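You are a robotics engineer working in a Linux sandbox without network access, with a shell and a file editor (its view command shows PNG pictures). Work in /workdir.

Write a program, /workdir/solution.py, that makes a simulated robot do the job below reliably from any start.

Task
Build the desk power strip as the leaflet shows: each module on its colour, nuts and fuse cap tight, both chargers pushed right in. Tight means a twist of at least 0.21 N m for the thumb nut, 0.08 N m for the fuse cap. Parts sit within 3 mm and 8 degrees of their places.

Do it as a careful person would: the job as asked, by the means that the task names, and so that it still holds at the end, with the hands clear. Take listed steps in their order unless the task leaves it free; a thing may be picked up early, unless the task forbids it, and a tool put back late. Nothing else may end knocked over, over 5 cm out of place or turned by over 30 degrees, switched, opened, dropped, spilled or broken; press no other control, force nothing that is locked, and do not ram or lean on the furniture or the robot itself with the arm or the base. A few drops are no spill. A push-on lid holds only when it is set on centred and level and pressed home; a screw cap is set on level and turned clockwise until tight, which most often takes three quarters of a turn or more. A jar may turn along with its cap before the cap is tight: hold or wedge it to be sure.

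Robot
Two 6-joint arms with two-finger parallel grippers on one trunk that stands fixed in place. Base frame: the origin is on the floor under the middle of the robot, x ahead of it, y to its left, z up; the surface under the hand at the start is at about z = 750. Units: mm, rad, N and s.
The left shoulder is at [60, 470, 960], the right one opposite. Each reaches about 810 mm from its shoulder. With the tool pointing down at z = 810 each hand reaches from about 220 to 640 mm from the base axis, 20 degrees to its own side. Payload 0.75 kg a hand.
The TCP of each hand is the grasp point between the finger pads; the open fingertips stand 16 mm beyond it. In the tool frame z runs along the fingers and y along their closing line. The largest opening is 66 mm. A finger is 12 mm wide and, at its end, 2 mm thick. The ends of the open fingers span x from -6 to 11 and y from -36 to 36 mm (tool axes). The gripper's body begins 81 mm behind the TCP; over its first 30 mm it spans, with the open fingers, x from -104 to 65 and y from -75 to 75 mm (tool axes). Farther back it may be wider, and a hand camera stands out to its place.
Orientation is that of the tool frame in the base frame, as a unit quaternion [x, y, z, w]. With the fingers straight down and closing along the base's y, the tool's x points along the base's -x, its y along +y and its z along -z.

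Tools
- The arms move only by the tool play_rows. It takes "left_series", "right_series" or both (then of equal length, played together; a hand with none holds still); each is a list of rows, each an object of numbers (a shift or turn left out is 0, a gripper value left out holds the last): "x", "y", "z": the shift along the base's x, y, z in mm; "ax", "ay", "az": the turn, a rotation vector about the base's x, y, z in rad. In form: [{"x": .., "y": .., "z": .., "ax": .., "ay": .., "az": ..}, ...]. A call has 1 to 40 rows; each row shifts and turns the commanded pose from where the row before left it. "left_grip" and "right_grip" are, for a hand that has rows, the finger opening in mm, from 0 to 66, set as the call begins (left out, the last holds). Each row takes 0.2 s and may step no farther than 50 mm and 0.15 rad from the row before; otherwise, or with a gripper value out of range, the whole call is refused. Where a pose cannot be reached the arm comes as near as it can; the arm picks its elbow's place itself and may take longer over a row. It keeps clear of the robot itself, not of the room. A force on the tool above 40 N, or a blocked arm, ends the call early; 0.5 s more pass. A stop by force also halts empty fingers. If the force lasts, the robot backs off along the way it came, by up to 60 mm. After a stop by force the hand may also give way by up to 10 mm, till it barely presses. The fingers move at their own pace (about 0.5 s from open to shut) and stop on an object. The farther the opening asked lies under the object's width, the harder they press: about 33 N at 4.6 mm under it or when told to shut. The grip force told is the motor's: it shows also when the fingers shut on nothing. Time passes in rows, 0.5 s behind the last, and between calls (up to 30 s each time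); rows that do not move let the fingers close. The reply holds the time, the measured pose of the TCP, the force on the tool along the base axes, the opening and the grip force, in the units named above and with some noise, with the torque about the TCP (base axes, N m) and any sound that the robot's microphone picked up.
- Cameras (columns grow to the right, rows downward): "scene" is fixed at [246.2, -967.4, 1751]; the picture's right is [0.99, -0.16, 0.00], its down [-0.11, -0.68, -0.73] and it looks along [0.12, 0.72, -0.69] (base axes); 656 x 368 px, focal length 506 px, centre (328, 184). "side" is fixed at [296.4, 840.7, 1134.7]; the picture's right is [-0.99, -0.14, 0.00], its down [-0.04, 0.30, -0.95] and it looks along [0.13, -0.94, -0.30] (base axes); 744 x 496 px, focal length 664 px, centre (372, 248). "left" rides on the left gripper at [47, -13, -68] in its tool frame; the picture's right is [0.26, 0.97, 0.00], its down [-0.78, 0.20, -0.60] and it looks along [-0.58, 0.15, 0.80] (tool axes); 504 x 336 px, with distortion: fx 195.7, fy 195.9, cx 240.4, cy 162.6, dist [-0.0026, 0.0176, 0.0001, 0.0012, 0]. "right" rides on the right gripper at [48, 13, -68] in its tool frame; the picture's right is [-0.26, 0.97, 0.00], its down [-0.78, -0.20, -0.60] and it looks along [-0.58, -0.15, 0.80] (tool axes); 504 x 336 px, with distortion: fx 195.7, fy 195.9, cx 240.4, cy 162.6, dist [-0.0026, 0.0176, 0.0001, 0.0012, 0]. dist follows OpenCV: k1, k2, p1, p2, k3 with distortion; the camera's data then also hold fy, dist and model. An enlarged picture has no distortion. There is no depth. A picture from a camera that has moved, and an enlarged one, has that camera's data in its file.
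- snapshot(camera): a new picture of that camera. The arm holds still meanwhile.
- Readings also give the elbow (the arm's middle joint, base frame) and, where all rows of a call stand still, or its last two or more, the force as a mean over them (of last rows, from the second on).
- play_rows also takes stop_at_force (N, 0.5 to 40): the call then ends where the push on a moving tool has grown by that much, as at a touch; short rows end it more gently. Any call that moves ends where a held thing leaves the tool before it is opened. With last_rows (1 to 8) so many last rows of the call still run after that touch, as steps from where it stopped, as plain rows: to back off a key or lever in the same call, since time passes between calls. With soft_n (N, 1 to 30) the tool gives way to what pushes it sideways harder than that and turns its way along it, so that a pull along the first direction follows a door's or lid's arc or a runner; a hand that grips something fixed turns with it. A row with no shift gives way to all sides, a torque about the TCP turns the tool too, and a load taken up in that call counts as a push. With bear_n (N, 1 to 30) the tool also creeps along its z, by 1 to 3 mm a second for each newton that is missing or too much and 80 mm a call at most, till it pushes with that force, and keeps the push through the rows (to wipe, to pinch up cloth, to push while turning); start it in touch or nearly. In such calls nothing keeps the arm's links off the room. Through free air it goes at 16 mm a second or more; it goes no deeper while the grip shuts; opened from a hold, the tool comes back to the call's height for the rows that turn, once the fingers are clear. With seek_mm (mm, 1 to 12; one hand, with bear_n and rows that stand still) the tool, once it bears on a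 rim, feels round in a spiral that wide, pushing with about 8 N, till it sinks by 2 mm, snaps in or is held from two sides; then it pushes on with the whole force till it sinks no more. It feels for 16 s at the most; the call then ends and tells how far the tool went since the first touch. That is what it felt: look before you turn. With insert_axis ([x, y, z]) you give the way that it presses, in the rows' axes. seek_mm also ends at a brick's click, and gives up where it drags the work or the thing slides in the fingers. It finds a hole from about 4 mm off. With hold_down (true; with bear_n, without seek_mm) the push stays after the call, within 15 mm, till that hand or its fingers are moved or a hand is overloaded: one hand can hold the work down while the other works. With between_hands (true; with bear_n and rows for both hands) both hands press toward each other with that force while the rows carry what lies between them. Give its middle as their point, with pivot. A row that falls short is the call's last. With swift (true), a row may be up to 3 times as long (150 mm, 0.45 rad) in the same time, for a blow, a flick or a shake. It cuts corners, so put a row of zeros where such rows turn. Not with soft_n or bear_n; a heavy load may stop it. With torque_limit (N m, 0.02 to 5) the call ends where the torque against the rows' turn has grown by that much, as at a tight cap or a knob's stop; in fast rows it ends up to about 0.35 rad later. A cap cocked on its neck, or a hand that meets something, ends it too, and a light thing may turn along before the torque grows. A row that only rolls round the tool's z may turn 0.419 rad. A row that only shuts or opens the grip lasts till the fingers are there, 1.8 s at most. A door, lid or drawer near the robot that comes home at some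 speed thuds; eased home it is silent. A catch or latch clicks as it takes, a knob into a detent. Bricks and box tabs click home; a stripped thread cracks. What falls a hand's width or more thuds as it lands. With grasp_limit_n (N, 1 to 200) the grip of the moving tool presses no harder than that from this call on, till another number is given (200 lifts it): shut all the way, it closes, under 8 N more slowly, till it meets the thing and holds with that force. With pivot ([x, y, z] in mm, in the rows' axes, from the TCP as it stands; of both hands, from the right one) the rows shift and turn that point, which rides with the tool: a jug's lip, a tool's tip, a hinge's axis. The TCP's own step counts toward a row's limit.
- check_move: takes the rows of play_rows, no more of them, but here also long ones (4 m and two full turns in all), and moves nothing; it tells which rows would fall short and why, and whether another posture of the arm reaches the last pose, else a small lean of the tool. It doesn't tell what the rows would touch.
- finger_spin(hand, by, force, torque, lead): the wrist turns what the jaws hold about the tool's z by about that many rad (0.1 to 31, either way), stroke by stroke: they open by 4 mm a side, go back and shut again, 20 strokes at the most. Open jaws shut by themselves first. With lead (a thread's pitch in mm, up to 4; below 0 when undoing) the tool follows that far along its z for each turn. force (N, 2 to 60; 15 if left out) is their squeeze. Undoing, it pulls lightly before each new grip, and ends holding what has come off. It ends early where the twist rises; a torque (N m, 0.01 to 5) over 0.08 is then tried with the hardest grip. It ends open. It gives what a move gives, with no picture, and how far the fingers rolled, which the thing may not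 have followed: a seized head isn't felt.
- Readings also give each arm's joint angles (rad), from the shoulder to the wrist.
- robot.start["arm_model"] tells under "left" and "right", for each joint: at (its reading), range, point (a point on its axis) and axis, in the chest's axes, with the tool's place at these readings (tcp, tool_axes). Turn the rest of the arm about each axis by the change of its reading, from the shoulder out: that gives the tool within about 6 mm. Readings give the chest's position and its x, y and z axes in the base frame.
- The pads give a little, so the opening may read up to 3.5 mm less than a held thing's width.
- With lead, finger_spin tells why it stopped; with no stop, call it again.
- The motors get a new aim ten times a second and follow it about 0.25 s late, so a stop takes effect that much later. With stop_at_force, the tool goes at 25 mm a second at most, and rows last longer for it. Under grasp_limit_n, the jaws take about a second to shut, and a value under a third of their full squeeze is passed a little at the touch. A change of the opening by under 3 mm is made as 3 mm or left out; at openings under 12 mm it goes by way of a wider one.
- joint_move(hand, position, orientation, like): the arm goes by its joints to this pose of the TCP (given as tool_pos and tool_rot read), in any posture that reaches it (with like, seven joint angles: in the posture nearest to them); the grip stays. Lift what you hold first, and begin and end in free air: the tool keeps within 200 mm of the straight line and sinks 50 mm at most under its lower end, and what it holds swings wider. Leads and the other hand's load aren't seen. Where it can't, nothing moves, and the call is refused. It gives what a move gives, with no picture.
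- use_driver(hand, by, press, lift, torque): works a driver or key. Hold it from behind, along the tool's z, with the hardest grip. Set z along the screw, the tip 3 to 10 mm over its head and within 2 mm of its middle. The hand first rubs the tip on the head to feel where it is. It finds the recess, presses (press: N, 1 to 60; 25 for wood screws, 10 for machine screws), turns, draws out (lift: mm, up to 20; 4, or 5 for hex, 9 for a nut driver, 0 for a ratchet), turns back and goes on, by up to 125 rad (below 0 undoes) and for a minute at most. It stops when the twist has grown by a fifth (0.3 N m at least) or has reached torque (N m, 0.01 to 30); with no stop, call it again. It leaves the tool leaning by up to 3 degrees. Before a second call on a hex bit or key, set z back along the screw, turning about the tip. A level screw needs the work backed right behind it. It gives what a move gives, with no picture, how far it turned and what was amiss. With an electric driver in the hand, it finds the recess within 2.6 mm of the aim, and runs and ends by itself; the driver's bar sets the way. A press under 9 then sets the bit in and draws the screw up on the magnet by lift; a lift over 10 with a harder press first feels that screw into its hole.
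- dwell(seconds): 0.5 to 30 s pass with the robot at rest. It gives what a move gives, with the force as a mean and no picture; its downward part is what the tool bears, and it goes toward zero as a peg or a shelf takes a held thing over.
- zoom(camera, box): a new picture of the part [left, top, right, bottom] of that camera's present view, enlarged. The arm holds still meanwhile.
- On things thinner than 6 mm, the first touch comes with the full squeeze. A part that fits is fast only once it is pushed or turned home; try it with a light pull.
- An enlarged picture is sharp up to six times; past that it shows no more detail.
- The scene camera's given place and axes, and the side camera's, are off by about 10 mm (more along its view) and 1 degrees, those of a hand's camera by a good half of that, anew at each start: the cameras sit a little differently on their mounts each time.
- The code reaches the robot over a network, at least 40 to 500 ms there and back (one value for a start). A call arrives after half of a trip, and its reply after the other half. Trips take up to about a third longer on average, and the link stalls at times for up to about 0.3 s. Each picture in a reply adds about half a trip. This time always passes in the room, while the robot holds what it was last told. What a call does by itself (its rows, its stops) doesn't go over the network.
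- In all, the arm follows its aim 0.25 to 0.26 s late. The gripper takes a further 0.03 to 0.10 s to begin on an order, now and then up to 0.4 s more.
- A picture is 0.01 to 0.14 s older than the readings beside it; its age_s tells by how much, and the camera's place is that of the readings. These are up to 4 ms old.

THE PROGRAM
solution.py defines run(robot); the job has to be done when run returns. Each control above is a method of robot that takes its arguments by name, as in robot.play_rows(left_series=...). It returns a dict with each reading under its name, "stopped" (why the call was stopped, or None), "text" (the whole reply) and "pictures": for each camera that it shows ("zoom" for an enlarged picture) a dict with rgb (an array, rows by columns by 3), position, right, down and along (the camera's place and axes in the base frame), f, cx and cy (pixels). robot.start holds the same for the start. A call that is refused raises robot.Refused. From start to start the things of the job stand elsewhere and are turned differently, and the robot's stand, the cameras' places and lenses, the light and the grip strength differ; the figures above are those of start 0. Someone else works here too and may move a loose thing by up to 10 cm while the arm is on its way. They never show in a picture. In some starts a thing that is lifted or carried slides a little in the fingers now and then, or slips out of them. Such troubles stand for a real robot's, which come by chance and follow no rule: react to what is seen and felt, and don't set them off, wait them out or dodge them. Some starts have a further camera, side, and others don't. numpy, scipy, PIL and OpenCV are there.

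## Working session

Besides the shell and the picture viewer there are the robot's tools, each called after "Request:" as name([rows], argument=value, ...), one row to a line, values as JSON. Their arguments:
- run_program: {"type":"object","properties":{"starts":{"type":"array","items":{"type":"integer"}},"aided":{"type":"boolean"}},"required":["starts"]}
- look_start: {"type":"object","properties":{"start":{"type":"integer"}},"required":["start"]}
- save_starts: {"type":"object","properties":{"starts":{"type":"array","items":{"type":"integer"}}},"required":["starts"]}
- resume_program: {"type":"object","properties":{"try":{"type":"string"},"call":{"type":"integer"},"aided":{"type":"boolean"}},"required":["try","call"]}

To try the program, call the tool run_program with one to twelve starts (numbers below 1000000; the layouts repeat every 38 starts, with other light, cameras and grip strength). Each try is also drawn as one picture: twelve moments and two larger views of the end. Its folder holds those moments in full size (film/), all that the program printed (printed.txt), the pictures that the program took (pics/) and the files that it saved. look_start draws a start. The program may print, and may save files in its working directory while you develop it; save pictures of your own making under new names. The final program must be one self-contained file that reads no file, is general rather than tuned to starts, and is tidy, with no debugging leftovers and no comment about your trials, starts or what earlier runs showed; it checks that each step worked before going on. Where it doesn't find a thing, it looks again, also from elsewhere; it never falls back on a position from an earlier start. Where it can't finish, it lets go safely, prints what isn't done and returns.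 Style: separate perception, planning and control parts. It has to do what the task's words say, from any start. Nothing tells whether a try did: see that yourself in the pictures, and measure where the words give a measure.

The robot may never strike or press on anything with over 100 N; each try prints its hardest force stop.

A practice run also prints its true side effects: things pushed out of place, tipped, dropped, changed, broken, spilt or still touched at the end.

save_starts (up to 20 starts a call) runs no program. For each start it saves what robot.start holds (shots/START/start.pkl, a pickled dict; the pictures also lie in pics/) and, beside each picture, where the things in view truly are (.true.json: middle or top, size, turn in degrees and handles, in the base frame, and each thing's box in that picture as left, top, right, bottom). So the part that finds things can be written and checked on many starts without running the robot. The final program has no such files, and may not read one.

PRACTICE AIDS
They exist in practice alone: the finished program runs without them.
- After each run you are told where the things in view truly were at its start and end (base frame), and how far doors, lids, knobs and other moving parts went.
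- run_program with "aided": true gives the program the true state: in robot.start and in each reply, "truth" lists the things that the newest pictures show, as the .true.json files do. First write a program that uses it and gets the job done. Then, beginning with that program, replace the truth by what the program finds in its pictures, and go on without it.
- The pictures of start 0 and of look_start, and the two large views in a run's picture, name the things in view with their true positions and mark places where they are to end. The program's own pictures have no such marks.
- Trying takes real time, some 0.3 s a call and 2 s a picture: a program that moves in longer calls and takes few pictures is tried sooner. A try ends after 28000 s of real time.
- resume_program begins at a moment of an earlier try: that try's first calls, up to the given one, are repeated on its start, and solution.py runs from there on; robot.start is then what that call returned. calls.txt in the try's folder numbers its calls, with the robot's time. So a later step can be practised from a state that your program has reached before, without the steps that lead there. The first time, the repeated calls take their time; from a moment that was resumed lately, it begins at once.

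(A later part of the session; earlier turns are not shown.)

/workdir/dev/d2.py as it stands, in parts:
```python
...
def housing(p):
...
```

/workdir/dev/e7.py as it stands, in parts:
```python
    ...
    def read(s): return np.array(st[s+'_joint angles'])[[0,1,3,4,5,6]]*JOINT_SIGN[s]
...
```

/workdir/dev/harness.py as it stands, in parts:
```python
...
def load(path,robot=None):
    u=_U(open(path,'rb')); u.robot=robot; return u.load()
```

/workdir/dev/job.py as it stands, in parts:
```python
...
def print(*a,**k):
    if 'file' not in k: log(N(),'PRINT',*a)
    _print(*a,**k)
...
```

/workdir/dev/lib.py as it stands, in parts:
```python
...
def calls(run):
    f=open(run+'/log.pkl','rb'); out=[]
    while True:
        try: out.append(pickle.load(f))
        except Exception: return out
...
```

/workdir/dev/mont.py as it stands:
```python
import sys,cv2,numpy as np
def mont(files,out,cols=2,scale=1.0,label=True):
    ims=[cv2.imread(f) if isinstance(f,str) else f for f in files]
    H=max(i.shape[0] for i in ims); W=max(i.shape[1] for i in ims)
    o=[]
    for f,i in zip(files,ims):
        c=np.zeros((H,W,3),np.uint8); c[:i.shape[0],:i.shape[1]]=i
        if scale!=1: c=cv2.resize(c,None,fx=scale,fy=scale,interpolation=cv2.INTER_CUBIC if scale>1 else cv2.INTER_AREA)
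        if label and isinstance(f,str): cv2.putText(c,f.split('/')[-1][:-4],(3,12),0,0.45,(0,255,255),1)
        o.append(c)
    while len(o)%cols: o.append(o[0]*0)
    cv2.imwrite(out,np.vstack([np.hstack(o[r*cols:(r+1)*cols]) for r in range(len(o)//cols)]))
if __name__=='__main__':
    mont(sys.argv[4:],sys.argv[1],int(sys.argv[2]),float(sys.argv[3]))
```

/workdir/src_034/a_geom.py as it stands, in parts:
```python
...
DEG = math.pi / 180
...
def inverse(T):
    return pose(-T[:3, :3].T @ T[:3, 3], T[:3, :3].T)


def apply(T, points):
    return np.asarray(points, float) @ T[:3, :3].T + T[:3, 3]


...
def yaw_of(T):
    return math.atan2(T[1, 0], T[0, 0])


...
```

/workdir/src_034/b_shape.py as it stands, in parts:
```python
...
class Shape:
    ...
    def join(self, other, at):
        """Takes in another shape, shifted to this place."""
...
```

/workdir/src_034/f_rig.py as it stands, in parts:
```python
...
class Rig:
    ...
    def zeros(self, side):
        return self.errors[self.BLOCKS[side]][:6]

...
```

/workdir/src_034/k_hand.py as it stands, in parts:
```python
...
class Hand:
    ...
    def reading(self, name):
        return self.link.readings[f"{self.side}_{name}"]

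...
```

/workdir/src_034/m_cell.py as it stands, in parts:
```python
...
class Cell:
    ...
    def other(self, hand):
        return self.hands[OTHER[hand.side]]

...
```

View /tmp/m.png

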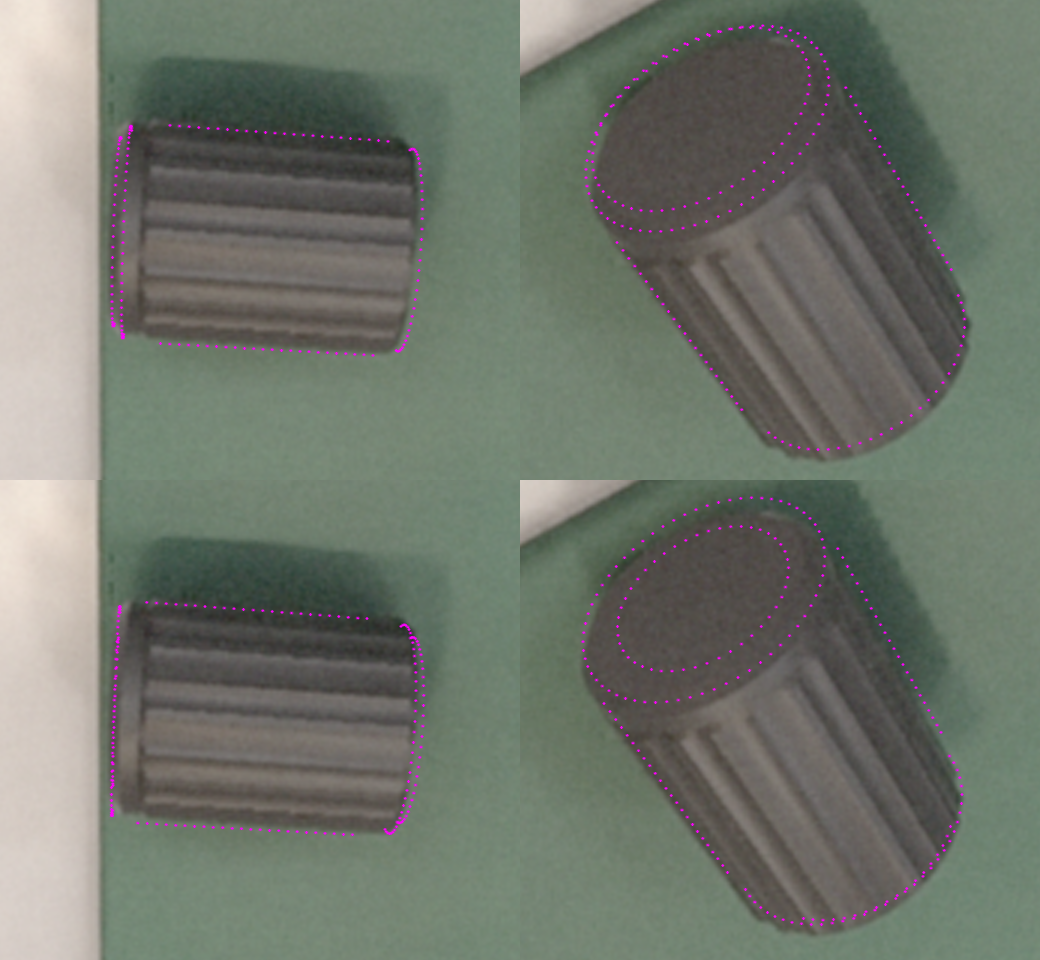

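```bash
cd /workdir; export OMP_NUM_THREADS=1; cat > dev/t51.py <<'E'
exec(open('/workdir/dev/lib.py').read())
run='/workdir/runs/'+sys.argv[1]; a,b=int(sys.argv[2]),int(sys.argv[3]); side=sys.argv[4]
L=calls(run); cs=sorted(int(os.path.basename(f)[1:-4]) for f in glob.glob(run+'/c*.pkl'))
cell,_=load(run+'/c%d.pkl'%max(c for c in cs if c<a)); h=cell.hands[side]; H=inverse(cell.housing.pose)
for e in L:
    if a<=e['n']<=b and side+'_tool_pos' in e:
        cell.link.readings.update({k:v for k,v in e.items() if k!='pictures'})
        k=e['call'][1]; who='l' if 'left_series' in k else 'r' if 'right_series' in k else '-'
        T=H@h.pose
        print(e['n'],who,len(k.get('left_series',k.get('right_series',[]))),{x:y for x,y in k.items() if 'series' not in x and 'axis' not in x},'tip',apply(T,(0,0,16)).round(1),'yaw %.0f'%(yaw_of(T)/DEG),'op',h.opening,'F',h.reading('ft_force').round(0),'Tz %.2f'%h.reading('wrist_torque')[2],'Fo',cell.other(h).reading('ft_force').round(0),(e['stopped'] or '')[:30])
E
python3 dev/t51.py 034_start135 384 410 left; echo; python3 dev/t51.py 034_start139 333 350 left; echo;  python3 dev/t51.py 034_start123 340 356 left
```

```text
Traceback (most recent call last):
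  File "/workdir/dev/t51.py", line 10, in <module>
    print(e['n'],who,len(k.get('left_series',k.get('right_series',[]))),{x:y for x,y in k.items() if 'series' not in x and 'axis' not in x},'tip',apply(T,(0,0,16)).round(1),'yaw %.0f'%(yaw_of(T)/DEG),'op',h.opening,'F',h.reading('ft_force').round(0),'Tz %.2f'%h.reading('wrist_torque')[2],'Fo',cell.other(h).reading('ft_force').round(0),(e['stopped'] or '')[:30])
                                                                                                                                                                                                                           ^^^^^^^^^^^^^^^^^^^^^^^^^^^
AttributeError: 'list' object has no attribute 'round'. Did you mean: 'count'?
Traceback (most recent call last):
  File "/workdir/dev/t51.py", line 10, in <module>
    print(e['n'],who,len(k.get('left_series',k.get('right_series',[]))),{x:y for x,y in k.items() if 'series' not in x and 'axis' not in x},'tip',apply(T,(0,0,16)).round(1),'yaw %.0f'%(yaw_of(T)/DEG),'op',h.opening,'F',h.reading('ft_force').round(0),'Tz %.2f'%h.reading('wrist_torque')[2],'Fo',cell.other(h).reading('ft_force').round(0),(e['stopped'] or '')[:30])
                                                                                                                                                                                                                           ^^^^^^^^^^^^^^^^^^^^^^^^^^^
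AttributeError: 'list' object has no attribute 'round'. Did you mean: 'count'?
Traceback (most recent call last):
  File "/workdir/dev/t51.py", line 10, in <module>
    print(e['n'],who,len(k.get('left_series',k.get('right_series',[]))),{x:y for x,y in k.items() if 'series' not in x and 'axis' not in x},'tip',apply(T,(0,0,16)).round(1),'yaw %.0f'%(yaw_of(T)/DEG),'op',h.opening,'F',h.reading('ft_force').round(0),'Tz %.2f'%h.reading('wrist_torque')[2],'Fo',cell.other(h).reading('ft_force').round(0),(e['stopped'] or '')[:30])
                                                                                                                                                                                                                           ^^^^^^^^^^^^^^^^^^^^^^^^^^^
AttributeError: 'list' object has no attribute 'round'. Did you mean: 'count'?
```

```bash
cd /workdir; awk '/PLAN charger/{p=1} p' runs/034_start140/dev.txt | grep -v -E "sight_strip" | cut -c1-140 | head -120
```

```text
697 PLAN charger 0 [270  95  28] pick:r38/w36 seat:r38/w36
701   sight_loose charger r d [ 3.2  0.5 -0.2  0.5  0.1  0.3] sup 0.93 158
703   sight_loose charger r d [ 0.  -0.2  0.3 -0.3  0.1  0.2] sup 0.94 112
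705   arrive [-0.7  0.5  0.1 -0.  -0.2  0.3]
706   shut right 36 34.8 25.8
709   sight_load charger r d [-0.8 -0.   0.3 -0.2 -0.1  0.1] sup 0.90 82
709 PLAN charger 0 [270  96  74] seat:r39/w36
711   witness [-62. 135. 103.]
713   sight_load charger r+l d [ 0.2 -0.5  1.4 -1.3 -0.5  0.7] sup 0.79 257
713   go 0.0 at [ 0.1  2.  79.7] [ 0.5 -1.5  1.3] off 2.0 Fz -0.5
714   go 64.2 at [-1.  -1.1 65.4] [ 0.3 -0.2  0.2] off 1.4 Fz -3.7
716   sight_load charger r+l d [ 0.1 -0.  -0.2 -0.5 -0.3 -0.1] sup 0.78 225
716   go 0.0 at [-0.3 -0.3 65.8] [ 0.7 -0.6  0. ] off 0.4 Fz -3.7
717   go 57.2 at [-0.7  0.1 57.7] [0.2 0.4 0.1] off 0.7 Fz 3.2
719   sight_load charger r+l d [ 0.  -0.1 -0.  -0.4 -0.2 -0.4] sup 0.80 238
719   go 0.0 at [-0.1  0.2 56.1] [ 0.2 -0.1 -0.4] off 0.2 Fz 3.2
720   go 52.2 at [ 0.8 -1.6 50.5] [-0.5 -0.5 -0.2] off 1.8 Fz 0.7
721   go 46.2 at [-0.2 -0.6 47.2] [-0.4  0.3 -0. ] off 0.7 Fz 4.4
722   go 40.2 at [-1.8  1.1 47.4] [0.  0.9 0. ] off 2.1 Fz 6.4
723   STOP stopped in row 4 (right hand): it sank and bears again, or is held from two sides; the commanded pose is now t []
723   go -1.0 at [ 2.9  0.2 39.2] [0.8 1.2 0.5] off 2.9 Fz 0.8
724   STOP stopped in row 4 (right hand): it sank and bears again, or is held from two sides; the commanded pose is now t ['heard: snap']
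724   go -1.0 at [-1.7  1.5 32.7] [0.8 3.8 0.7] off 2.3 Fz 1.1
725   go -2.0 at [-6.6  2.5 32.2] [1.1 5.3 0.6] off 7.1 Fz 17.2
725   plugged True
729   sight_fitted charger r d [ 1.2  0.3 -1.2] sup 0.73 161
729 LOCATE charger
729 INSPECT charger
735   inspect charger score 0.74 [392. 109.  11.] tilt 91
735 ADOPT 0.74 (array([392., 109.,  11.]), 90)
735 PLAN charger 0 [391 108  13] pick:r0/w36 pass:l45/w26 seat:l10/w26
738   sight_loose charger r d [-0.2 -0.5 -1.1  0.2 -0.2 -0.2] sup 0.75 226
740   sight_loose charger r d [-0.1  0.1  0.3 -0.2 -0.3  0. ] sup 0.72 219
742   arrive [ 0.1 -0.5 -0.5  0.1 -0.1 -0.1]
743   shut right 36 34.8 26.1
746   sight_load charger r d [-0.8  0.1  0.4  0.8  1.2 -0.4] sup 0.79 185
746 PLAN charger 0 [393 106  58] pass:l44/w26 seat:l10/w26
746 HAND_OVER 
749   sight_load charger r d [-0.1 -0.2  0.5 -2.   0.6  0.4] sup 0.76 189
751   hand_over charger l d [ 1.3 -1.4 -0.5  0.7  0.8 -0.8] sup 0.89 163
753   hand_over charger l d [ 0.3  0.3  0.2 -0.4 -0.4 -0.5] sup 0.86 189
755   hand_over charger l d [-0.   0.3  0.2  0.4  0.3  0.4] sup 0.88 188
756   arrive [ 0.5  0.7 -0.6 -0.2 -0.1 -0.2]
758   shut left 26 24.9 26.3
762   sight_load charger l d [ 0.7  0.1 -0.3  0.4 -0.6  0.4] sup 0.92 154
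762 PLAN charger 0 [ 54   4 115] seat:l9/w26
765   witness [-192.  -67.  125.]
767   sight_load charger l+r d [-1.  -0.4  1.7  0.4 -0.2  0.7] sup 0.82 226
767   go 0.0 at [ 0.7  2.9 80.5] [1.  0.2 1.2] off 3.0 Fz -0.3
768   go 64.2 at [ 0.2 -1.7 63.1] [-0.   0.1 -0.4] off 1.7 Fz 3.6
770   sight_load charger l+r d [-0.   0.1 -0.2 -0.4 -0.4 -0.2] sup 0.87 265
770   go 0.0 at [ 0.3 -1.  62.6] [ 0.1 -0.4 -0.5] off 1.0 Fz 3.6
771   go 57.2 at [-0.1  1.8 58.3] [ 0.4 -0.1  0.4] off 1.8 Fz -0.1
773   sight_load charger l+r d [ 0.2  0.  -0.2 -0.1  0.3 -0.2] sup 0.85 268
773   go 0.0 at [ 0.   2.2 58.1] [ 0.2 -0.1  0.2] off 2.2 Fz -0.1
774   go 52.2 at [-0.5 -0.1 51.6] [-0.2 -0.  -0. ] off 0.5 Fz 1.4
775   go 46.2 at [-0.4 -0.3 44.8] [-0.3  0.2  0. ] off 0.5 Fz 1.2
776   go 40.2 at [-0.1  0.5 44. ] [-0.   0.1  0. ] off 0.5 Fz 3.2
777   go -1.0 at [ 1.2  4.4 36.8] [0.9 0.2 0.8] off 4.5 Fz 13.2
777   go -2.0 at [ 1.2  4.4 36.8] [0.9 0.2 0.8] off 4.5 Fz 13.2
777   plugged False
781   sight_load charger l+r d [ 0.4  0.1 -0.1  1.   5.3 -0.4] sup 0.77 341
781   go 0.0 at [-0.2 -0.8 37.3] [-4.7  1.6  0.5] off 0.8 Fz 4.0
783   sight_load charger l+r d [-0.3 -0.   0.3  0.1 -0.5  0.3] sup 0.76 336
783   go 0.0 at [-0.2 -0.6 37.4] [-4.1  1.7  0.8] off 0.7 Fz 4.0
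785   sight_load charger l+r d [ 0.  -0.  -0.  -0.1  0.1 -0.1] sup 0.77 336
785   go 0.0 at [-0.2 -0.7 37.4] [-4.2  1.6  0.7] off 0.7 Fz 4.0
786   go 46.2 at [-0.3 -0.7 37.5] [-4.2  1.6  0.8] off 0.8 Fz 4.3
787   go 40.2 at [-0.1 -0.1 37. ] [-4.5  1.7  0.8] off 0.2 Fz 12.2
788   go -1.0 at [ 0.3  2.  35.5] [-3.9  1.6  1.2] off 2.0 Fz 13.7
789   go -1.0 at [-1.1  1.5 34.8] [-3.8  0.2 -0.2] off 1.9 Fz 11.8
790   go -1.0 at [-0.9  0.6 33.6] [-4.1  0.2 -0. ] off 1.1 Fz 8.1
791   go -2.0 at [ 0.3  2.5 33.3] [-3.2 -0.3 -0.3] off 2.5 Fz 26.1
791   plugged False
795   sight_load charger l+r d [-1.1 -0.   2.4 -1.5 -1.2  1.1] sup 0.83 274
795   go 0.0 at [-1.5 -7.5 62.7] [-3.3 -1.5 -0.5] off 7.7 Fz 0.0
796   go 64.2 at [ 2.2  2.2 68.2] [-0.3 -1.4 -0. ] off 3.1 Fz 0.9
797   go 64.2 at [ 2.5  2.2 68.2] [-0.2 -1.3 -0. ] off 3.3 Fz -0.2
799   sight_load charger l+r d [-0.7 -0.4  1.1  0.6 -0.5  0.4] sup 0.83 236
799   go 0.0 at [ 2.7  1.9 69. ] [ 0.3 -0.6  0.7] off 3.4 Fz -0.2
800   go 57.2 at [ 2.7  1.9 69.1] [ 0.3 -0.7  0.7] off 3.4 Fz -0.2
802   sight_load charger l+r d [ 0.   0.1 -0.1  0.1 -0.4 -0.1] sup 0.84 241
802   go 0.0 at [ 2.8  2.3 68.9] [ 0.6 -0.6  0.5] off 3.6 Fz -0.2
803   go 52.2 at [ 3.1  1.8 68.9] [ 0.7 -0.7  0.5] off 3.6 Fz -0.9
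804   go 46.2 at [ 3.1  1.9 68.8] [ 0.7 -0.5  0.5] off 3.7 Fz -0.1
805   go 40.2 at [ 2.7  1.6 65. ] [ 0.7 -0.7  0.7] off 3.2 Fz 1.0
806   go -1.0 at [ 2.6  1.3 60.9] [ 0.7 -0.6  0.6] off 2.9 Fz 0.3
806   go -2.0 at [ 2.6  1.3 60.9] [ 0.7 -0.6  0.6] off 2.9 Fz 0.3
806   plugged False
807 PRINT Trying again: the charger does not go into its seat.
809 PLAN charger 0 [-16  42 134] seat:l12/w26
812   witness [-192.  -68.  120.]
814   sight_load charger l+r d [ 0.5  0.2 -0.5 -0.6  0.3 -0.8] sup 0.76 281
814   go 0.0 at [-9.6 -7.6 57.3] [-2.2  0.9 -1.5] off 12.3 Fz -2.2
815   go 64.2 at [ 2.8  2.9 65.1] [ 0.3 -0.5 -0.3] off 4.1 Fz -0.6
817   sight_load charger l+r d [-0.2 -0.1  0.1  0.4  0.1  0.6] sup 0.84 247
817   go 0.0 at [ 3.2  2.4 66.1] [ 0.1 -0.2  0.3] off 4.0 Fz -0.6
818   go 57.2 at [-1.1 -1.6 57.4] [-0.2  0.2  0. ] off 2.0 Fz -2.5
820   sight_load charger l+r d [ 0.4  0.2 -0.6 -0.5  0.4 -0.5] sup 0.83 281
820   go 0.0 at [-0.8 -1.2 57.1] [-0.7 -0.2 -0.7] off 1.4 Fz -2.5
821   go 52.2 at [-1.6 -2.7 54.4] [-0.7 -0.1 -0.8] off 3.1 Fz -2.0
822   go 46.2 at [-1.6 -2.7 54.8] [-0.7 -0.1 -0.8] off 3.1 Fz -3.1
823   go 40.2 at [-1.9 -3.3 54.3] [-0.7 -0.1 -0.8] off 3.8 Fz -2.7
824   go -1.0 at [-1.6 -3.2 56.9] [-0.5 -0.3 -0.9] off 3.6 Fz -2.0
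824   go -2.0 at [-1.6 -3.2 56.9] [-0.5 -0.3 -0.9] off 3.6 Fz -2.0
824   plugged False
827   sight_load charger l+r d [-0.2 -0.1  0.2  0.3  0.2  0.3] sup 0.81 207
827   go 0.0 at [ 11.6  -1.5 115.2] [-3.8 -4.3  1.9] off 11.7 Fz -2.7
828   go 115.2 at [-4.5 -3.3 96.7] [-1.9  1.3 -0.6] off 5.6 Fz -0.2
829   go 64.2 at [-2.9 -5.  63.5] [-0.3  0.1 -1.3] off 5.7 Fz -1.5
831   sight_load charger l+r d [ 0.2  0.1 -0.1 -0.3 -0.1 -0. ] sup 0.82 267
831   go 0.0 at [-2.4 -4.  63.4] [-0.2 -0.2 -1.7] off 4.7 Fz -1.5
832   go 57.2 at [ 4.   2.8 74.1] [ 1.2 -1.5 -0.2] off 4.9 Fz -0.9
834   sight_load charger l+r d [-0.8 -0.4  1.1  0.7 -0.6  0.6] sup 0.83 231
834   go 0.0 at [ 4.2  2.5 75.1] [ 1.6 -0.9  0.4] off 4.9 Fz -0.9
835   go 52.2 at [ 4.2  2.3 75.1] [ 1.7 -1.   0.4] off 4.8 Fz -1.2
836   go 46.2 at [ 4.   2.4 74.2] [ 1.7 -0.8  0.4] off 4.6 Fz -1.4
837   go 40.2 at [ 6.4  2.4 74.6] [ 2.  -1.   0.7] off 6.9 Fz 2.3
838   go -1.0 at [ 5.4  2.1 72.7] [ 1.9 -1.   0.7] off 5.8 Fz 0.5
838   go -2.0 at [ 5.4  2.1 72.7] [ 1.9 -1.   0.7] off 5.8 Fz 0.5
```

```bash
cd /workdir; export OMP_NUM_THREADS=1; sed -i "s/h.reading('ft_force').round(0)/np.round(h.reading('ft_force'))/; s/cell.other(h).reading('ft_force').round(0)/np.round(cell.other(h).reading('ft_force'))/; s/'Fo',cell.other(h)\.np\.round(h\.reading('ft_force'))/'Fo',np.round(cell.other(h).reading('ft_force'))/" dev/t51.py; python3 dev/t51.py 034_start135 384 410 left; echo; python3 dev/t51.py 034_start139 333 350 left; echo;  python3 dev/t51.py 034_start123 340 356 left
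```

```text
384 l 1 {} tip [-196.9   -0.5   52.3] yaw 33 op 37.7 F [-5.  4.  0.] Tz 0.01 Fo [-1. -2. 11.] 
385 l 1 {} tip [-195.1   -0.2   53.2] yaw 33 op 37.7 F [-5.  4. -0.] Tz -0.06 Fo [-1. -0. 13.] 
386 l 3 {'left_grip': 0.0} tip [-195.1    0.1   53.3] yaw 33 op 25.2 F [-5.  2.  0.] Tz 0.02 Fo [-0. -1. 12.] 
387 l 2 {} tip [-195.2    0.    53.3] yaw 28 op 25.2 F [ 2. -2.  2.] Tz 0.35 Fo [-2. -2. 11.] 
388 l 1 {} tip [-195.1    0.1   53.3] yaw 22 op 25.2 F [ 2. -2.  6.] Tz 0.28 Fo [-0. -2. 10.] 
389 l 1 {} tip [-195.1    0.1   53.2] yaw 17 op 25.2 F [ 0. -2.  4.] Tz 0.33 Fo [-1. -1. 12.] 
390 l 1 {} tip [-195.     0.1   53.2] yaw 12 op 25.3 F [-4.  1.  4.] Tz 0.33 Fo [-2.  0. 12.] 
391 l 1 {} tip [-195.     0.1   53.2] yaw 7 op 25.3 F [-10.   5.   7.] Tz 0.37 Fo [-1. -1. 12.] 
392 l 1 {} tip [-194.3    0.3   53.1] yaw 1 op 25.8 F [-0. -1.  9.] Tz 0.26 Fo [-2. -1. 10.] 
393 l 1 {} tip [-193.3    0.2   52.9] yaw -4 op 26.0 F [ 3. -4.  8.] Tz 0.23 Fo [-2. -1. 11.] 
394 l 1 {} tip [-192.1   -0.4   52.9] yaw -10 op 26.5 F [ 1. -2.  2.] Tz 0.41 Fo [-1. -3. 14.] 
395 l 1 {} tip [-191.4   -1.    53. ] yaw -16 op 26.0 F [ 7. -8.  1.] Tz 0.32 Fo [-2. -1. 12.] 
396 l 1 {} tip [-191.4   -1.4   52.9] yaw -20 op 26.0 F [ 2. -4.  1.] Tz 0.53 Fo [-1. -2. 11.] 
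397 l 1 {} tip [-191.3   -2.1   53. ] yaw -26 op 25.9 F [ 3. -4. -0.] Tz 0.25 Fo [-1. -2. 13.] 
398 l 1 {} tip [-190.2   -4.1   52.9] yaw -33 op 24.6 F [ 1. -4.  3.] Tz 0.14 Fo [-0. -2. 11.] 
399 l 2 {} tip [-189.6   -5.3   52.9] yaw -40 op 24.4 F [ 0. -4.  6.] Tz 0.26 Fo [-0. -2. 12.] 
400 l 1 {} tip [-189.    -6.6   52.7] yaw -46 op 23.9 F [-13.   4.   9.] Tz 0.29 Fo [ 0. -1. 12.] 
401 l 1 {} tip [-188.8   -7.3   52.6] yaw -51 op 23.8 F [-11.   4.  16.] Tz 0.34 Fo [-1. -0. 11.] 
402 l 1 {} tip [-189.4   -9.7   52.4] yaw -59 op 21.3 F [-10.   3.  17.] Tz 0.16 Fo [ 0. -2. 11.] 
403 l 2 {} tip [-190.2  -11.5   52. ] yaw -66 op 19.3 F [-16.   8.  16.] Tz 0.18 Fo [-1. -2. 12.] 
404 l 2 {} tip [-191.   -12.6   51. ] yaw -73 op 18.1 F [-17.   8.  16.] Tz 0.30 Fo [-2. -2. 12.] 
405 l 1 {} tip [-192.4  -13.5   50.8] yaw -80 op 15.3 F [-18.  10.  19.] Tz 0.25 Fo [-1. -0. 12.] 
406 l 2 {} tip [-194.7  -14.4   50.8] yaw -87 op 11.8 F [-22.  12.  20.] Tz 0.28 Fo [-0. -1. 13.] 
407 l 2 {} tip [-195.9  -14.4   50.8] yaw -93 op 9.9 F [-19.  10.  21.] Tz 0.22 Fo [ 1.  1. 12.] 
408 l 1 {} tip [-196.4  -16.6   50. ] yaw -93 op 9.5 F [-8.  6. 12.] Tz 0.08 Fo [-2. -2. 14.] 
409 l 2 {'left_grip': 38.0} tip [-196.9  -18.3   50. ] yaw -93 op 38.2 F [-7.  5. -1.] Tz -0.01 Fo [-1. -0. 12.] 
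410 l 5 {} tip [-197.5  -17.8   93.6] yaw -93 op 38.2 F [ 1. -1. -7.] Tz 0.02 Fo [-0. -1. 11.] 

333 l 2 {} tip [-196.7    0.4   61. ] yaw 32 op 36.7 F [ 3. -3.  3.] Tz 0.01 Fo [-1. -1. 11.] 
334 l 3 {'left_grip': 0.0} tip [-196.2   -0.2   60.5] yaw 32 op 26.5 F [12. -7.  7.] Tz -0.06 Fo [ 4.  2. 12.] 
335 l 40 {'torque_limit': 0.1} tip [-194.4   -0.1   59.4] yaw 157 op 26.1 F [-13.   6.  -2.] Tz 0.03 Fo [ 2.  1. 12.] 
336 l 16 {'torque_limit': 0.1} tip [-195.5   -0.9   59.3] yaw 82 op 26.1 F [-15.   8.  -2.] Tz 0.11 Fo [ 1.  1. 13.] 
337 l 1 {} tip [-195.5   -0.9   59.4] yaw 82 op 26.1 F [-6.  4.  1.] Tz 0.00 Fo [ 0. -0. 11.] 
338 l 2 {'left_grip': 38.0} tip [-194.4   -1.5   61.6] yaw 82 op 37.8 F [-16.  10.   0.] Tz 0.00 Fo [ 1. -1. 12.] 
339 l 40 {} tip [-195.8   -9.    47.7] yaw -44 op 38.2 F [-12.   6.  -6.] Tz -0.05 Fo [-1. -2. 12.] 
340 l 16 {} tip [-193.1   -9.4   48.1] yaw 31 op 37.8 F [-11.   5.  -7.] Tz 0.02 Fo [ 0. -1. 11.] 
341 l 6 {} tip [-192.9   -6.4   53.6] yaw 32 op 37.8 F [  1.  -3. -15.] Tz 0.01 Fo [-1. -2. 12.] 
342 l 2 {} tip [-192.9   -3.5   52.3] yaw 32 op 37.4 F [ 22. -18. -16.] Tz -0.03 Fo [-0. -1. 10.] 
343 l 2 {} tip [-195.8   -5.2   53.3] yaw 31 op 37.4 F [  3.  -6. -21.] Tz 0.08 Fo [-8. -4. 13.] 
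344 l 3 {'left_grip': 0.0} tip [-199.2   -1.2   53.9] yaw 32 op 24.2 F [ 18. -15. -12.] Tz -0.03 Fo [-5. -4. 12.] 
345 l 40 {'torque_limit': 0.1} tip [-199.6   -0.1   51.1] yaw 23 op 24.2 F [-1. -0. -0.] Tz -0.01 Fo [10.  7.  0.] stopped in row 4 (left hand): 
346 l 1 {} tip [-199.8   -0.8   50.4] yaw 23 op 24.2 F [-8.  4. -0.] Tz 0.00 Fo [8. 5. 1.] 
347 l 2 {'left_grip': 38.0} tip [-199.4   -0.9   52.4] yaw 23 op 38.2 F [-12.   7.  -1.] Tz 0.03 Fo [7. 3. 0.] 
348 l 2 {} tip [-196.8    1.5   60.5] yaw 32 op 38.2 F [10. -5. -4.] Tz -0.03 Fo [ 6.  4. -1.] 
349 l 1 {} tip [-195.3    1.5   60. ] yaw 32 op 38.2 F [ 22. -12.  -4.] Tz 0.01 Fo [4. 3. 1.] 
350 l 3 {'left_grip': 0.0} tip [-195.1    1.8   60.5] yaw 32 op 26.1 F [ 16. -10.  -0.] Tz -0.02 Fo [4. 3. 1.] 

340 r 6 {} tip [-583.9 -152.9  237.2] yaw -89 op 35.9 F [9. 0. 2.] Tz -0.03 Fo [3. 2. 5.] 
341 r 2 {} tip [-583.9 -153.   237.1] yaw -89 op 35.9 F [ 8. -0.  2.] Tz 0.02 Fo [3. 2. 5.] 
342 r 6 {'bear_n': 9, 'hold_down': True} tip [-583.9 -153.1  237.1] yaw -89 op 35.9 F [7. 0. 1.] Tz 0.02 Fo [-11. -10.  10.] 
343 l 2 {'left_grip': 38.0} tip [-584.5 -153.1  237.1] yaw -89 op 39.0 F [ 4.  1. -1.] Tz 0.01 Fo [-11.  -9.  12.] 
344 l 21 {} tip [-198.9    4.7  104.3] yaw 27 op 39.0 F [-17.  15.  -1.] Tz -0.03 Fo [-9. -7. 12.] 
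346 l 3 {} tip [-197.9   -1.2   73.5] yaw 27 op 39.0 F [ 19. -17.  -2.] Tz -0.05 Fo [-8. -6. 12.] 
347 l 8 {} tip [-197.6   -2.3   59.9] yaw 27 op 39.0 F [-3.  4.  2.] Tz -0.01 Fo [-7. -5. 12.] 
348 l 2 {} tip [-193.8    2.3   61.3] yaw 27 op 39.0 F [-16.  12.   0.] Tz 0.01 Fo [-7. -6. 13.] 
349 l 2 {} tip [-195.6   -0.5   58. ] yaw 27 op 39.0 F [ 14. -12.  -1.] Tz 0.00 Fo [-7. -5. 13.] 
350 l 3 {'left_grip': 0.0} tip [-196.9   -0.6   57. ] yaw 27 op 25.1 F [10. -8. -1.] Tz 0.04 Fo [-6. -5. 12.] 
351 l 40 {'torque_limit': 0.1} tip [-196.4    1.1   56.8] yaw -28 op 25.1 F [ 6. -5.  2.] Tz -0.04 Fo [3. 3. 2.] stopped in row 14 (right hand)
352 l 1 {} tip [-196.4    1.1   56.8] yaw -28 op 25.1 F [ 6. -5.  1.] Tz -0.02 Fo [5. 5. 1.] 
353 l 2 {'left_grip': 38.0} tip [-196.6    1.2   56.9] yaw -28 op 38.0 F [-6.  6.  0.] Tz 0.06 Fo [5. 4. 2.] 
354 l 11 {} tip [-195.2   -0.    54.3] yaw 27 op 38.0 F [ 3. -3.  1.] Tz -0.04 Fo [4. 4. 1.] 
355 l 5 {} tip [-196.    -0.1   59.3] yaw 27 op 38.0 F [ 13. -12.  -5.] Tz 0.04 Fo [3. 4. 2.] 
356 l 3 {'left_grip': 0.0} tip [-196.1   -0.3   59.6] yaw 27 op 26.2 F [ 3. -3. -4.] Tz 0.00 Fo [3. 2. 2.] 
```

```bash
cd /workdir; export OMP_NUM_THREADS=1; cat > dev/t52.py <<'E'
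exec(open('/workdir/dev/lib.py').read())
run='/workdir/runs/'+sys.argv[1]; a,b=int(sys.argv[2]),int(sys.argv[3]); side=sys.argv[4]
L=calls(run)
for e in L:
    if a<=e['n']<=b and side+'_tool_pos' in e:
        k=e['call'][1]; rows=k.get(side+'_series',[])
        s=np.sum([[r[x] for x in ('x','y','z','ax','ay','az')] for r in rows],0) if rows else np.zeros(6)
        extra=[l for l in e.get('text','').split('\n') if not l.startswith(('left_','right_','time','chest'))]
        print(e['n'],len(rows),{x:y for x,y in k.items() if 'series' not in x and 'axis' not in x},(s*(1,1,1,57.3,57.3,57.3)).round(1),e[side+'_tool_pos'],np.round(e[side+'_joint angles'],3),np.round(e[side+'_ft_force']),' | '.join(extra)[:200])
E
python3 dev/t52.py 034_start140 774 812 left; echo;  python3 dev/t52.py 034_start139 333 344 left; cat src/c_arm.py | head -60; cat dev/harness.py
```

```text
774 2 {} [-3.3 -0.1 -8.   0.3  0.4 -0.4] [499.1, 72.3, 861.3] [ 0.78  0.91  0.    0.79 -0.14  1.34  0.77] [-4.  4.  1.] left joints allow a turn about the tool's z of: [3.84, -2.269]
775 3 {} [-0.  -0.1 -7.7  0.2 -0.1 -0. ] [499.0, 72.0, 854.5] [ 0.78  0.92  0.    0.79 -0.14  1.33  0.77] [-10.  10.   1.] left joints allow a turn about the tool's z of: [3.84, -2.269]
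776 2 {} [ 1.1 -1.2  3.1 -0.6 -0.6 -0. ] [499.6, 71.8, 853.7] [ 0.78  0.92  0.    0.79 -0.14  1.33  0.77] [ 7. -6.  3.] left joints allow a turn about the tool's z of: [3.84, -2.269]
777 4 {'bear_n': 9, 'seek_mm': 3.5} [0. 0. 0. 0. 0. 0.] [502.6, 70.4, 846.6] [ 0.79  0.94  0.    0.79 -0.16  1.31  0.79] [ 1.  1. 13.] left hand out of reach, approached as far as the arm can: row 4 (row 4: the arm would meet the robot's body; short by 0.0 mm and 0.0 rad) | left joints allow a turn about the tool's z of: [1.92, -1.39
778 6 {} [ 4.9 -3.5 65.4 -1.5 -1.7  1.7] [502.6, 70.3, 846.8] [ 0.79  0.94  0.    0.78 -0.16  1.32  0.8 ] [0. 3. 4.] left hand out of reach, approached as far as the arm can: row 2 (row 2: the arm would meet the other arm; short by 9.0 mm and 0.017 rad) | left joints allow a turn about the tool's z of: [1.222, -0.87
779 3 {} [-3.4  3.2 35.  -0.2 -0.1 -0.1] [502.6, 70.2, 846.8] [ 0.79  0.94  0.    0.78 -0.16  1.32  0.8 ] [-1.  5.  4.] left hand out of reach, approached as far as the arm can: row 1 (row 1: the arm would meet the other arm; short by 12.0 mm and 0.0 rad) | left joints allow a turn about the tool's z of: [1.222, -0.873
786 3 {} [-2.7 -0.   3.4 -0.9 -4.2 -0.3] [502.7, 70.1, 846.7] [ 0.79  0.94  0.    0.78 -0.16  1.32  0.8 ] [-2.  4.  4.] left joints allow a turn about the tool's z of: [1.222, -0.873]
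787 3 {} [ 0.9 -0.8 -6.   0.  -0.  -0. ] [503.6, 69.8, 846.1] [ 0.78  0.96  0.    0.75 -0.15  1.33  0.79] [ 6. -4. 12.] left joints allow a turn about the tool's z of: [3.84, -2.094]
788 4 {'bear_n': 9, 'seek_mm': 3.5} [0. 0. 0. 0. 0. 0.] [505.1, 69.5, 844.7] [ 0.79  0.96  0.    0.76 -0.16  1.32  0.81] [ 6. -2. 14.] left hand out of reach, approached as far as the arm can: row 2, 3, 4 (row 2: the arm would meet the robot's body; short by 0.0 mm and 0.0 rad) | left joints allow a turn about the tool's z of: [3.84,
789 4 {'bear_n': 15, 'seek_mm': 3.5} [0. 0. 0. 0. 0. 0.] [504.5, 72.1, 843.9] [ 0.78  0.92  0.    0.84 -0.14  1.26  0.78] [-2. -2. 12.] left hand out of reach, approached as far as the arm can: row 2, 4 (row 2: the arm would meet the robot's body; short by 0.0 mm and 0.0 rad) | left joints allow a turn about the tool's z of: [3.84, -2
790 4 {'bear_n': 22, 'seek_mm': 3.5} [0. 0. 0. 0. 0. 0.] [503.8, 71.9, 842.7] [ 0.78  0.92  0.    0.83 -0.14  1.26  0.78] [-3. -1.  8.] left joints allow a turn about the tool's z of: [3.84, -2.269] | the left tool went since the first touch: [-0.2, 0.0, -1.0]
791 6 {'bear_n': 25} [0. 0. 0. 0. 0. 0.] [504.9, 71.1, 842.4] [ 0.78  0.91  0.    0.86 -0.15  1.23  0.78] [-5. -0. 26.] left joints allow a turn about the tool's z of: [3.84, -2.269]
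792 6 {} [ 3.9 -5.  69.1 -0.5  3.3 -0.7] [515.0, 84.8, 871.7] [ 0.73  1.    0.    0.58 -0.09  1.51  0.71] [-8.  7. -0.] left joints allow a turn about the tool's z of: [3.665, -2.269]
793 2 {} [-17.3  -9.    4.7  -2.1  -5.   -1.4] [495.1, 73.6, 869.4] [ 0.78  0.86  0.    0.85 -0.13  1.3   0.75] [ 16. -16.   0.] left joints allow a turn about the tool's z of: [3.665, -2.269]
796 3 {} [  5.5  -5.1 -12.6   1.9  -2.5   0.4] [502.8, 69.9, 875.2] [ 0.79  0.87  0.    0.84 -0.17  1.28  0.78] [-13.  14.   1.] left hand out of reach, approached as far as the arm can: row 3 (row 3: the arm would meet the other arm; short by 4.0 mm and 0.017 rad) | left joints allow a turn about the tool's z of: [1.92, -2.269
797 2 {} [-3.6  1.9 -6.4  1.6 -0.1  0. ] [502.7, 69.5, 875.2] [ 0.79  0.87  0.    0.83 -0.18  1.29  0.78] [-12.  13.  -0.] left hand out of reach, approached as far as the arm can: row 1 (row 1: the arm would meet the other arm; short by 4.0 mm and 0.017 rad) | left joints allow a turn about the tool's z of: [1.92, -2.269
800 2 {} [ -1.3   1.  -11.7   0.6   0.1  -1.3] [502.8, 69.4, 875.2] [ 0.79  0.87  0.    0.83 -0.18  1.29  0.78] [-11.  12.  -0.] left hand out of reach, approached as far as the arm can: row 1 (row 1: the arm would meet the other arm; short by 6.0 mm and 0.017 rad) | left joints allow a turn about the tool's z of: [1.92, -2.269
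803 3 {} [ -1.8   2.3 -16.9   0.7   0.8  -0.7] [502.5, 68.9, 875.2] [ 0.79  0.87  0.    0.83 -0.18  1.29  0.78] [-9. 10. -1.] left hand out of reach, approached as far as the arm can: row 1 (row 1: the arm would meet the other arm; short by 5.0 mm and 0.0 rad) | left joints allow a turn about the tool's z of: [1.92, -2.269]
804 10 {} [ -2.5   3.3 -22.6   0.7   0.9  -0.8] [502.6, 68.8, 875.1] [ 0.79  0.87  0.    0.83 -0.18  1.29  0.78] [-9.  9. -0.] left hand out of reach, approached as far as the arm can: row 8 (row 8: the arm would meet the other arm; short by 3.0 mm and 0.0 rad) | left joints allow a turn about the tool's z of: [0.175, -2.269]
805 14 {} [-0.6 -0.1 -5.9 -0.1  0.1 -0.1] [502.3, 69.3, 871.3] [ 0.79  0.87  0.    0.84 -0.18  1.27  0.79] [ 7. -8.  1.] left joints allow a turn about the tool's z of: [0.349, -2.269]
806 4 {'bear_n': 9, 'seek_mm': 3.5} [0. 0. 0. 0. 0. 0.] [502.0, 69.4, 867.2] [ 0.79  0.87  0.    0.85 -0.18  1.26  0.79] [-3.  2.  0.] left hand out of reach, approached as far as the arm can: row 1, 3, 4 (row 1: the arm would meet the robot's body; short by 0.0 mm and 0.0 rad) | left joints allow a turn about the tool's z of: [0.0, 
807 3 {} [ 4.1 -5.1 41.2 -2.5  3.9  3.7] [504.5, 62.3, 911.1] [ 0.78  0.92  0.    0.6  -0.1   1.48  0.8 ] [-16.  15.  -3.] left joints allow a turn about the tool's z of: [3.84, -2.269]
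808 0 {} [0. 0. 0. 0. 0. 0.] [504.3, 62.2, 911.1] [ 0.78  0.93  0.    0.59 -0.1   1.49  0.8 ] [-16.  15.  -3.] right joints allow a turn about the tool's z of: [2.269, -3.665]
809 2 {} [0. 0. 0. 0. 0. 0.] [504.4, 62.2, 911.1] [ 0.78  0.93  0.    0.59 -0.1   1.49  0.8 ] [-14.  13.  -3.] left joints allow a turn about the tool's z of: [3.84, -2.269]
810 0 {} [0. 0. 0. 0. 0. 0.] [504.6, 62.3, 910.7] [ 0.78  0.93  0.    0.58 -0.1   1.49  0.8 ] [-3.  3.  2.] right joints allow a turn about the tool's z of: [2.967, -2.967]
811 2 {} [-10.3  13.4 -31.7   3.7  -2.2  -5.3] [494.3, 79.1, 863.8] [ 0.79  0.87  0.    0.87 -0.16  1.31  0.75] [ 16. -17.  -2.] left joints allow a turn about the tool's z of: [3.665, -2.269]
812 0 {} [0. 0. 0. 0. 0. 0.] [494.0, 79.4, 864.6] [ 0.79  0.86  0.    0.87 -0.16  1.3   0.75] [ 14. -13.  -2.] right joints allow a turn about the tool's z of: [2.269, -3.665]

333 2 {} [  0.4  -1.  -10.1  -0.2  -0.8   0.1] [526.6, 151.6, 837.0] [0.56 0.89 0.   0.91 0.13 1.34 2.75] [ 3. -3.  3.] left joints allow a turn about the tool's z of: [5.76, -0.175]
334 3 {'left_grip': 0.0} [0. 0. 0. 0. 0. 0.] [526.1, 151.1, 836.5] [0.56 0.89 0.   0.92 0.13 1.33 2.74] [12. -7.  7.] left joints allow a turn about the tool's z of: [5.76, -0.175]
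335 40 {'torque_limit': 0.1} [   1.7   -1.1    1.5   -7.4  -30.8 -232.7] [526.5, 149.8, 835.9] [ 0.55  0.87  0.    0.94  0.15  1.3  -1.36] [-13.   6.  -2.] left joints allow a turn about the tool's z of: [1.571, -4.363]
336 16 {'torque_limit': 0.1} [ -0.1   0.   -0.5  -2.4  -9.7 -74.7] [525.5, 150.4, 835.5] [ 0.56  0.89  0.    0.92  0.14  1.33 -2.66] [-15.   8.  -2.] left joints allow a turn about the tool's z of: [0.349, -5.585]
337 1 {} [-0.7 -1.5  0.8 -0.5  0.2  0.2] [525.6, 150.4, 835.6] [ 0.55  0.89  0.    0.91  0.14  1.33 -2.67] [-6.  4.  1.] left joints allow a turn about the tool's z of: [0.349, -5.585]
338 2 {'left_grip': 38.0} [0. 0. 0. 0. 0. 0.] [525.1, 149.3, 838.0] [ 0.55  0.89  0.    0.9   0.14  1.34 -2.67] [-16.  10.   0.] left joints allow a turn about the tool's z of: [0.349, -5.585]
339 40 {} [ -1.4   2.1  -3.3   9.3  29.6 232.8] [517.2, 150.3, 823.4] [0.57 0.88 0.   0.97 0.12 1.3  1.43] [-12.   6.  -6.] left joints allow a turn about the tool's z of: [4.363, -1.571]
340 16 {} [ 0.   0.   0.   2.8  9.5 74.7] [517.1, 147.3, 824.0] [0.57 0.9  0.   0.93 0.13 1.33 2.75] [-11.   5.  -7.] left joints allow a turn about the tool's z of: [5.76, -0.175]
341 6 {} [10.2  3.1 23.5 -1.4 -2.   0.9] [520.2, 147.3, 829.7] [0.56 0.9  0.   0.91 0.13 1.34 2.75] [  1.  -3. -15.] left joints allow a turn about the tool's z of: [5.76, -0.175]
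342 2 {} [ 4.9  4.7  4.4 -0.1 -0.9  0.4] [523.0, 147.7, 828.4] [0.56 0.9  0.   0.92 0.13 1.32 2.75] [ 22. -18. -16.] left joints allow a turn about the tool's z of: [5.76, -0.175]
343 2 {} [ 1.8  4.3  6.4  0.2 -0.2  0. ] [521.2, 150.2, 829.3] [0.56 0.9  0.   0.91 0.13 1.34 2.74] [  3.  -6. -21.] left joints allow a turn about the tool's z of: [5.76, -0.175]
344 3 {'left_grip': 0.0} [0. 0. 0. 0. 0. 0.] [525.0, 153.7, 829.7] [0.56 0.9  0.   0.91 0.12 1.34 2.74] [ 18. -15. -12.] left joints allow a turn about the tool's z of: [5.76, -0.175]


# ======================================================================================
# The arms' kinematics.
# ======================================================================================

SIDES = ("left", "right")
SHOULDER = {"left": np.array([60.0, 470.0, 960.0]), "right": np.array([60.0, -470.0, 960.0])}
OTHER = {"left": "right", "right": "left"}
OUTWARD = {"left": 1, "right": -1}
JOINT_LOW = np.array([-3.054, -1.815, 0.2, -3.054, -1.83, -3.054])
JOINT_HIGH = np.array([3.054, 1.222, 3.107, 3.054, 2.2, 3.054])
EASY_LOW = np.array([-2.9, -1.65, 0.4, -2.0, 0.25, -2.88])
EASY_HIGH = np.array([2.9, 1.18, 2.9, 2.0, 2.03, 2.88])
ELBOW = np.array([59.55, 0.0, 300.0])
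FOREARM, HAND = 300.0, 199.7
UPPER_ARM, ELBOW_BEND = math.hypot(ELBOW[0], ELBOW[2]), math.atan2(ELBOW[0], ELBOW[2])
LEAST_STRETCH, MOST_STRETCH = 230.0, 593.0


def chain(side, q):
    """The tool's pose at the joint angles q, a point on each joint's axis, and the axes."""
    waist = about_z(q[0])
    upper = waist @ about_y(q[1])
    fore = upper @ about_y(q[2]) @ about_z(q[3])
    hand = fore @ about_y(q[4]) @ about_z(q[5])
    elbow = SHOULDER[side] + upper @ ELBOW
    wrist = elbow + FOREARM * fore[:, 2]
    points = np.array([SHOULDER[side], SHOULDER[side], elbow, wrist, wrist, wrist])
    axes = np.array([EZ, waist[:, 1], waist[:, 1], fore[:, 2], fore[:, 1], hand[:, 2]])
    return pose(wrist + HAND * hand[:, 2], hand), points, axes


def forward(side, q):
    return chain(side, q)[0]


def jacobian(side, q, point):
    """How a point that rides with the tool shifts and turns with each joint."""
    _, points, axes = chain(side, q)
    return np.vstack([np.cross(axes, point - points).T, axes.T])


def weight_torques(side, q):
    """What the arm's own weight asks of each joint, in N m."""
    T, points, axes = chain(side, q)
    links = ((points[1:3].mean(0), 8.0, 2), (points[2:4].mean(0), 7.0, 3), (apply(T, -120 * EZ), 10.0, 6))
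    return sum((np.arange(6) < borne_by) * cross(axes, centre - points)[:, 2] * weight / -1000
               for centre, weight, borne_by in links)


def wrist_from_shoulder(side, T):
    return T[..., :3, 3] - HAND * T[..., :3, 2] - SHOULDER[side]


def joints_for(side, T):
    """The joint angles (elbow up, wrist bent down) that put the tool at T, or as near as can be."""
    x, y, z = np.moveaxis(wrist_from_shoulder(side, T), -1, 0)
    cosine = (x * x + y * y + z * z - UPPER_ARM ** 2 - FOREARM ** 2) / (2 * UPPER_ARM * FOREARM)
    bend, waist = np.arccos(np.clip(cosine, -1, 1)), np.arctan2(y, x)


# ---- development harness
import pickle,os,sys,time,traceback
np.set_printoptions(suppress=True,linewidth=200,precision=2)
class Spy:
    def __init__(s,robot):
        s._r=robot; s.start=robot.start; s.Refused=robot.Refused; s.n=0; s.pics=0; s.f=open('log.pkl','ab'); s.truth={}; s.last=None; s.note(robot.start)
    def note(s,o):
        if o.get('truth'): s.last=o['truth']
    def __getattr__(s,name):
        if name.startswith('_'): raise AttributeError(name)
        def call(**k):
            o=getattr(s._r,name)(**k); s.n+=1; s.note(o)
            e={a:b for a,b in o.items() if a!='pictures'}; e['call']=(name,k); e['n']=s.n
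            e['pictures']={c:{a:b for a,b in p.items() if a!='rgb'} for c,p in o.get('pictures',{}).items()}
            pickle.dump(e,s.f); s.f.flush(); return o
        return call
LOG=open('dev.txt','a')
def log(*a): print(*a,file=LOG,flush=True)
class _P(pickle.Pickler):
    def persistent_id(s,o):
        if isinstance(o,Spy): return 'robot'
        if isinstance(o,Shape):
            for k,v in ALLSHAPES.items():
                if v is o: return k
        if isinstance(o,type) and o.__name__ in CLASSES and o is globals().get(o.__name__): return 'class '+o.__name__
    def reducer_override(s,o):
        if isinstance(o,View): o.__dict__.pop('smooth',None)
        return NotImplemented
class _U(pickle.Unpickler):
    def persistent_load(s,k): return s.robot if k=='robot' else globals()[k[6:]] if k.startswith('class ') else ALLSHAPES[k]
CLASSES={k for k,v in list(globals().items()) if isinstance(v,type) and v.__module__==Cell.__module__}
ALLSHAPES={**SHAPES,'f-':FINGERS[-1],'f+':FINGERS[1],'pl':PALMS['left'],'pr':PALMS['right'],'link':LINK,'trunk':TRUNK[0],'fl':FEET['left'][0],'fr':FEET['right'][0]}
def save(name,obj):
    with open(name+'.pkl','wb') as f: _P(f).dump(obj)
def load(path,robot=None):
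    u=_U(open(path,'rb')); u.robot=robot; return u.load()
```

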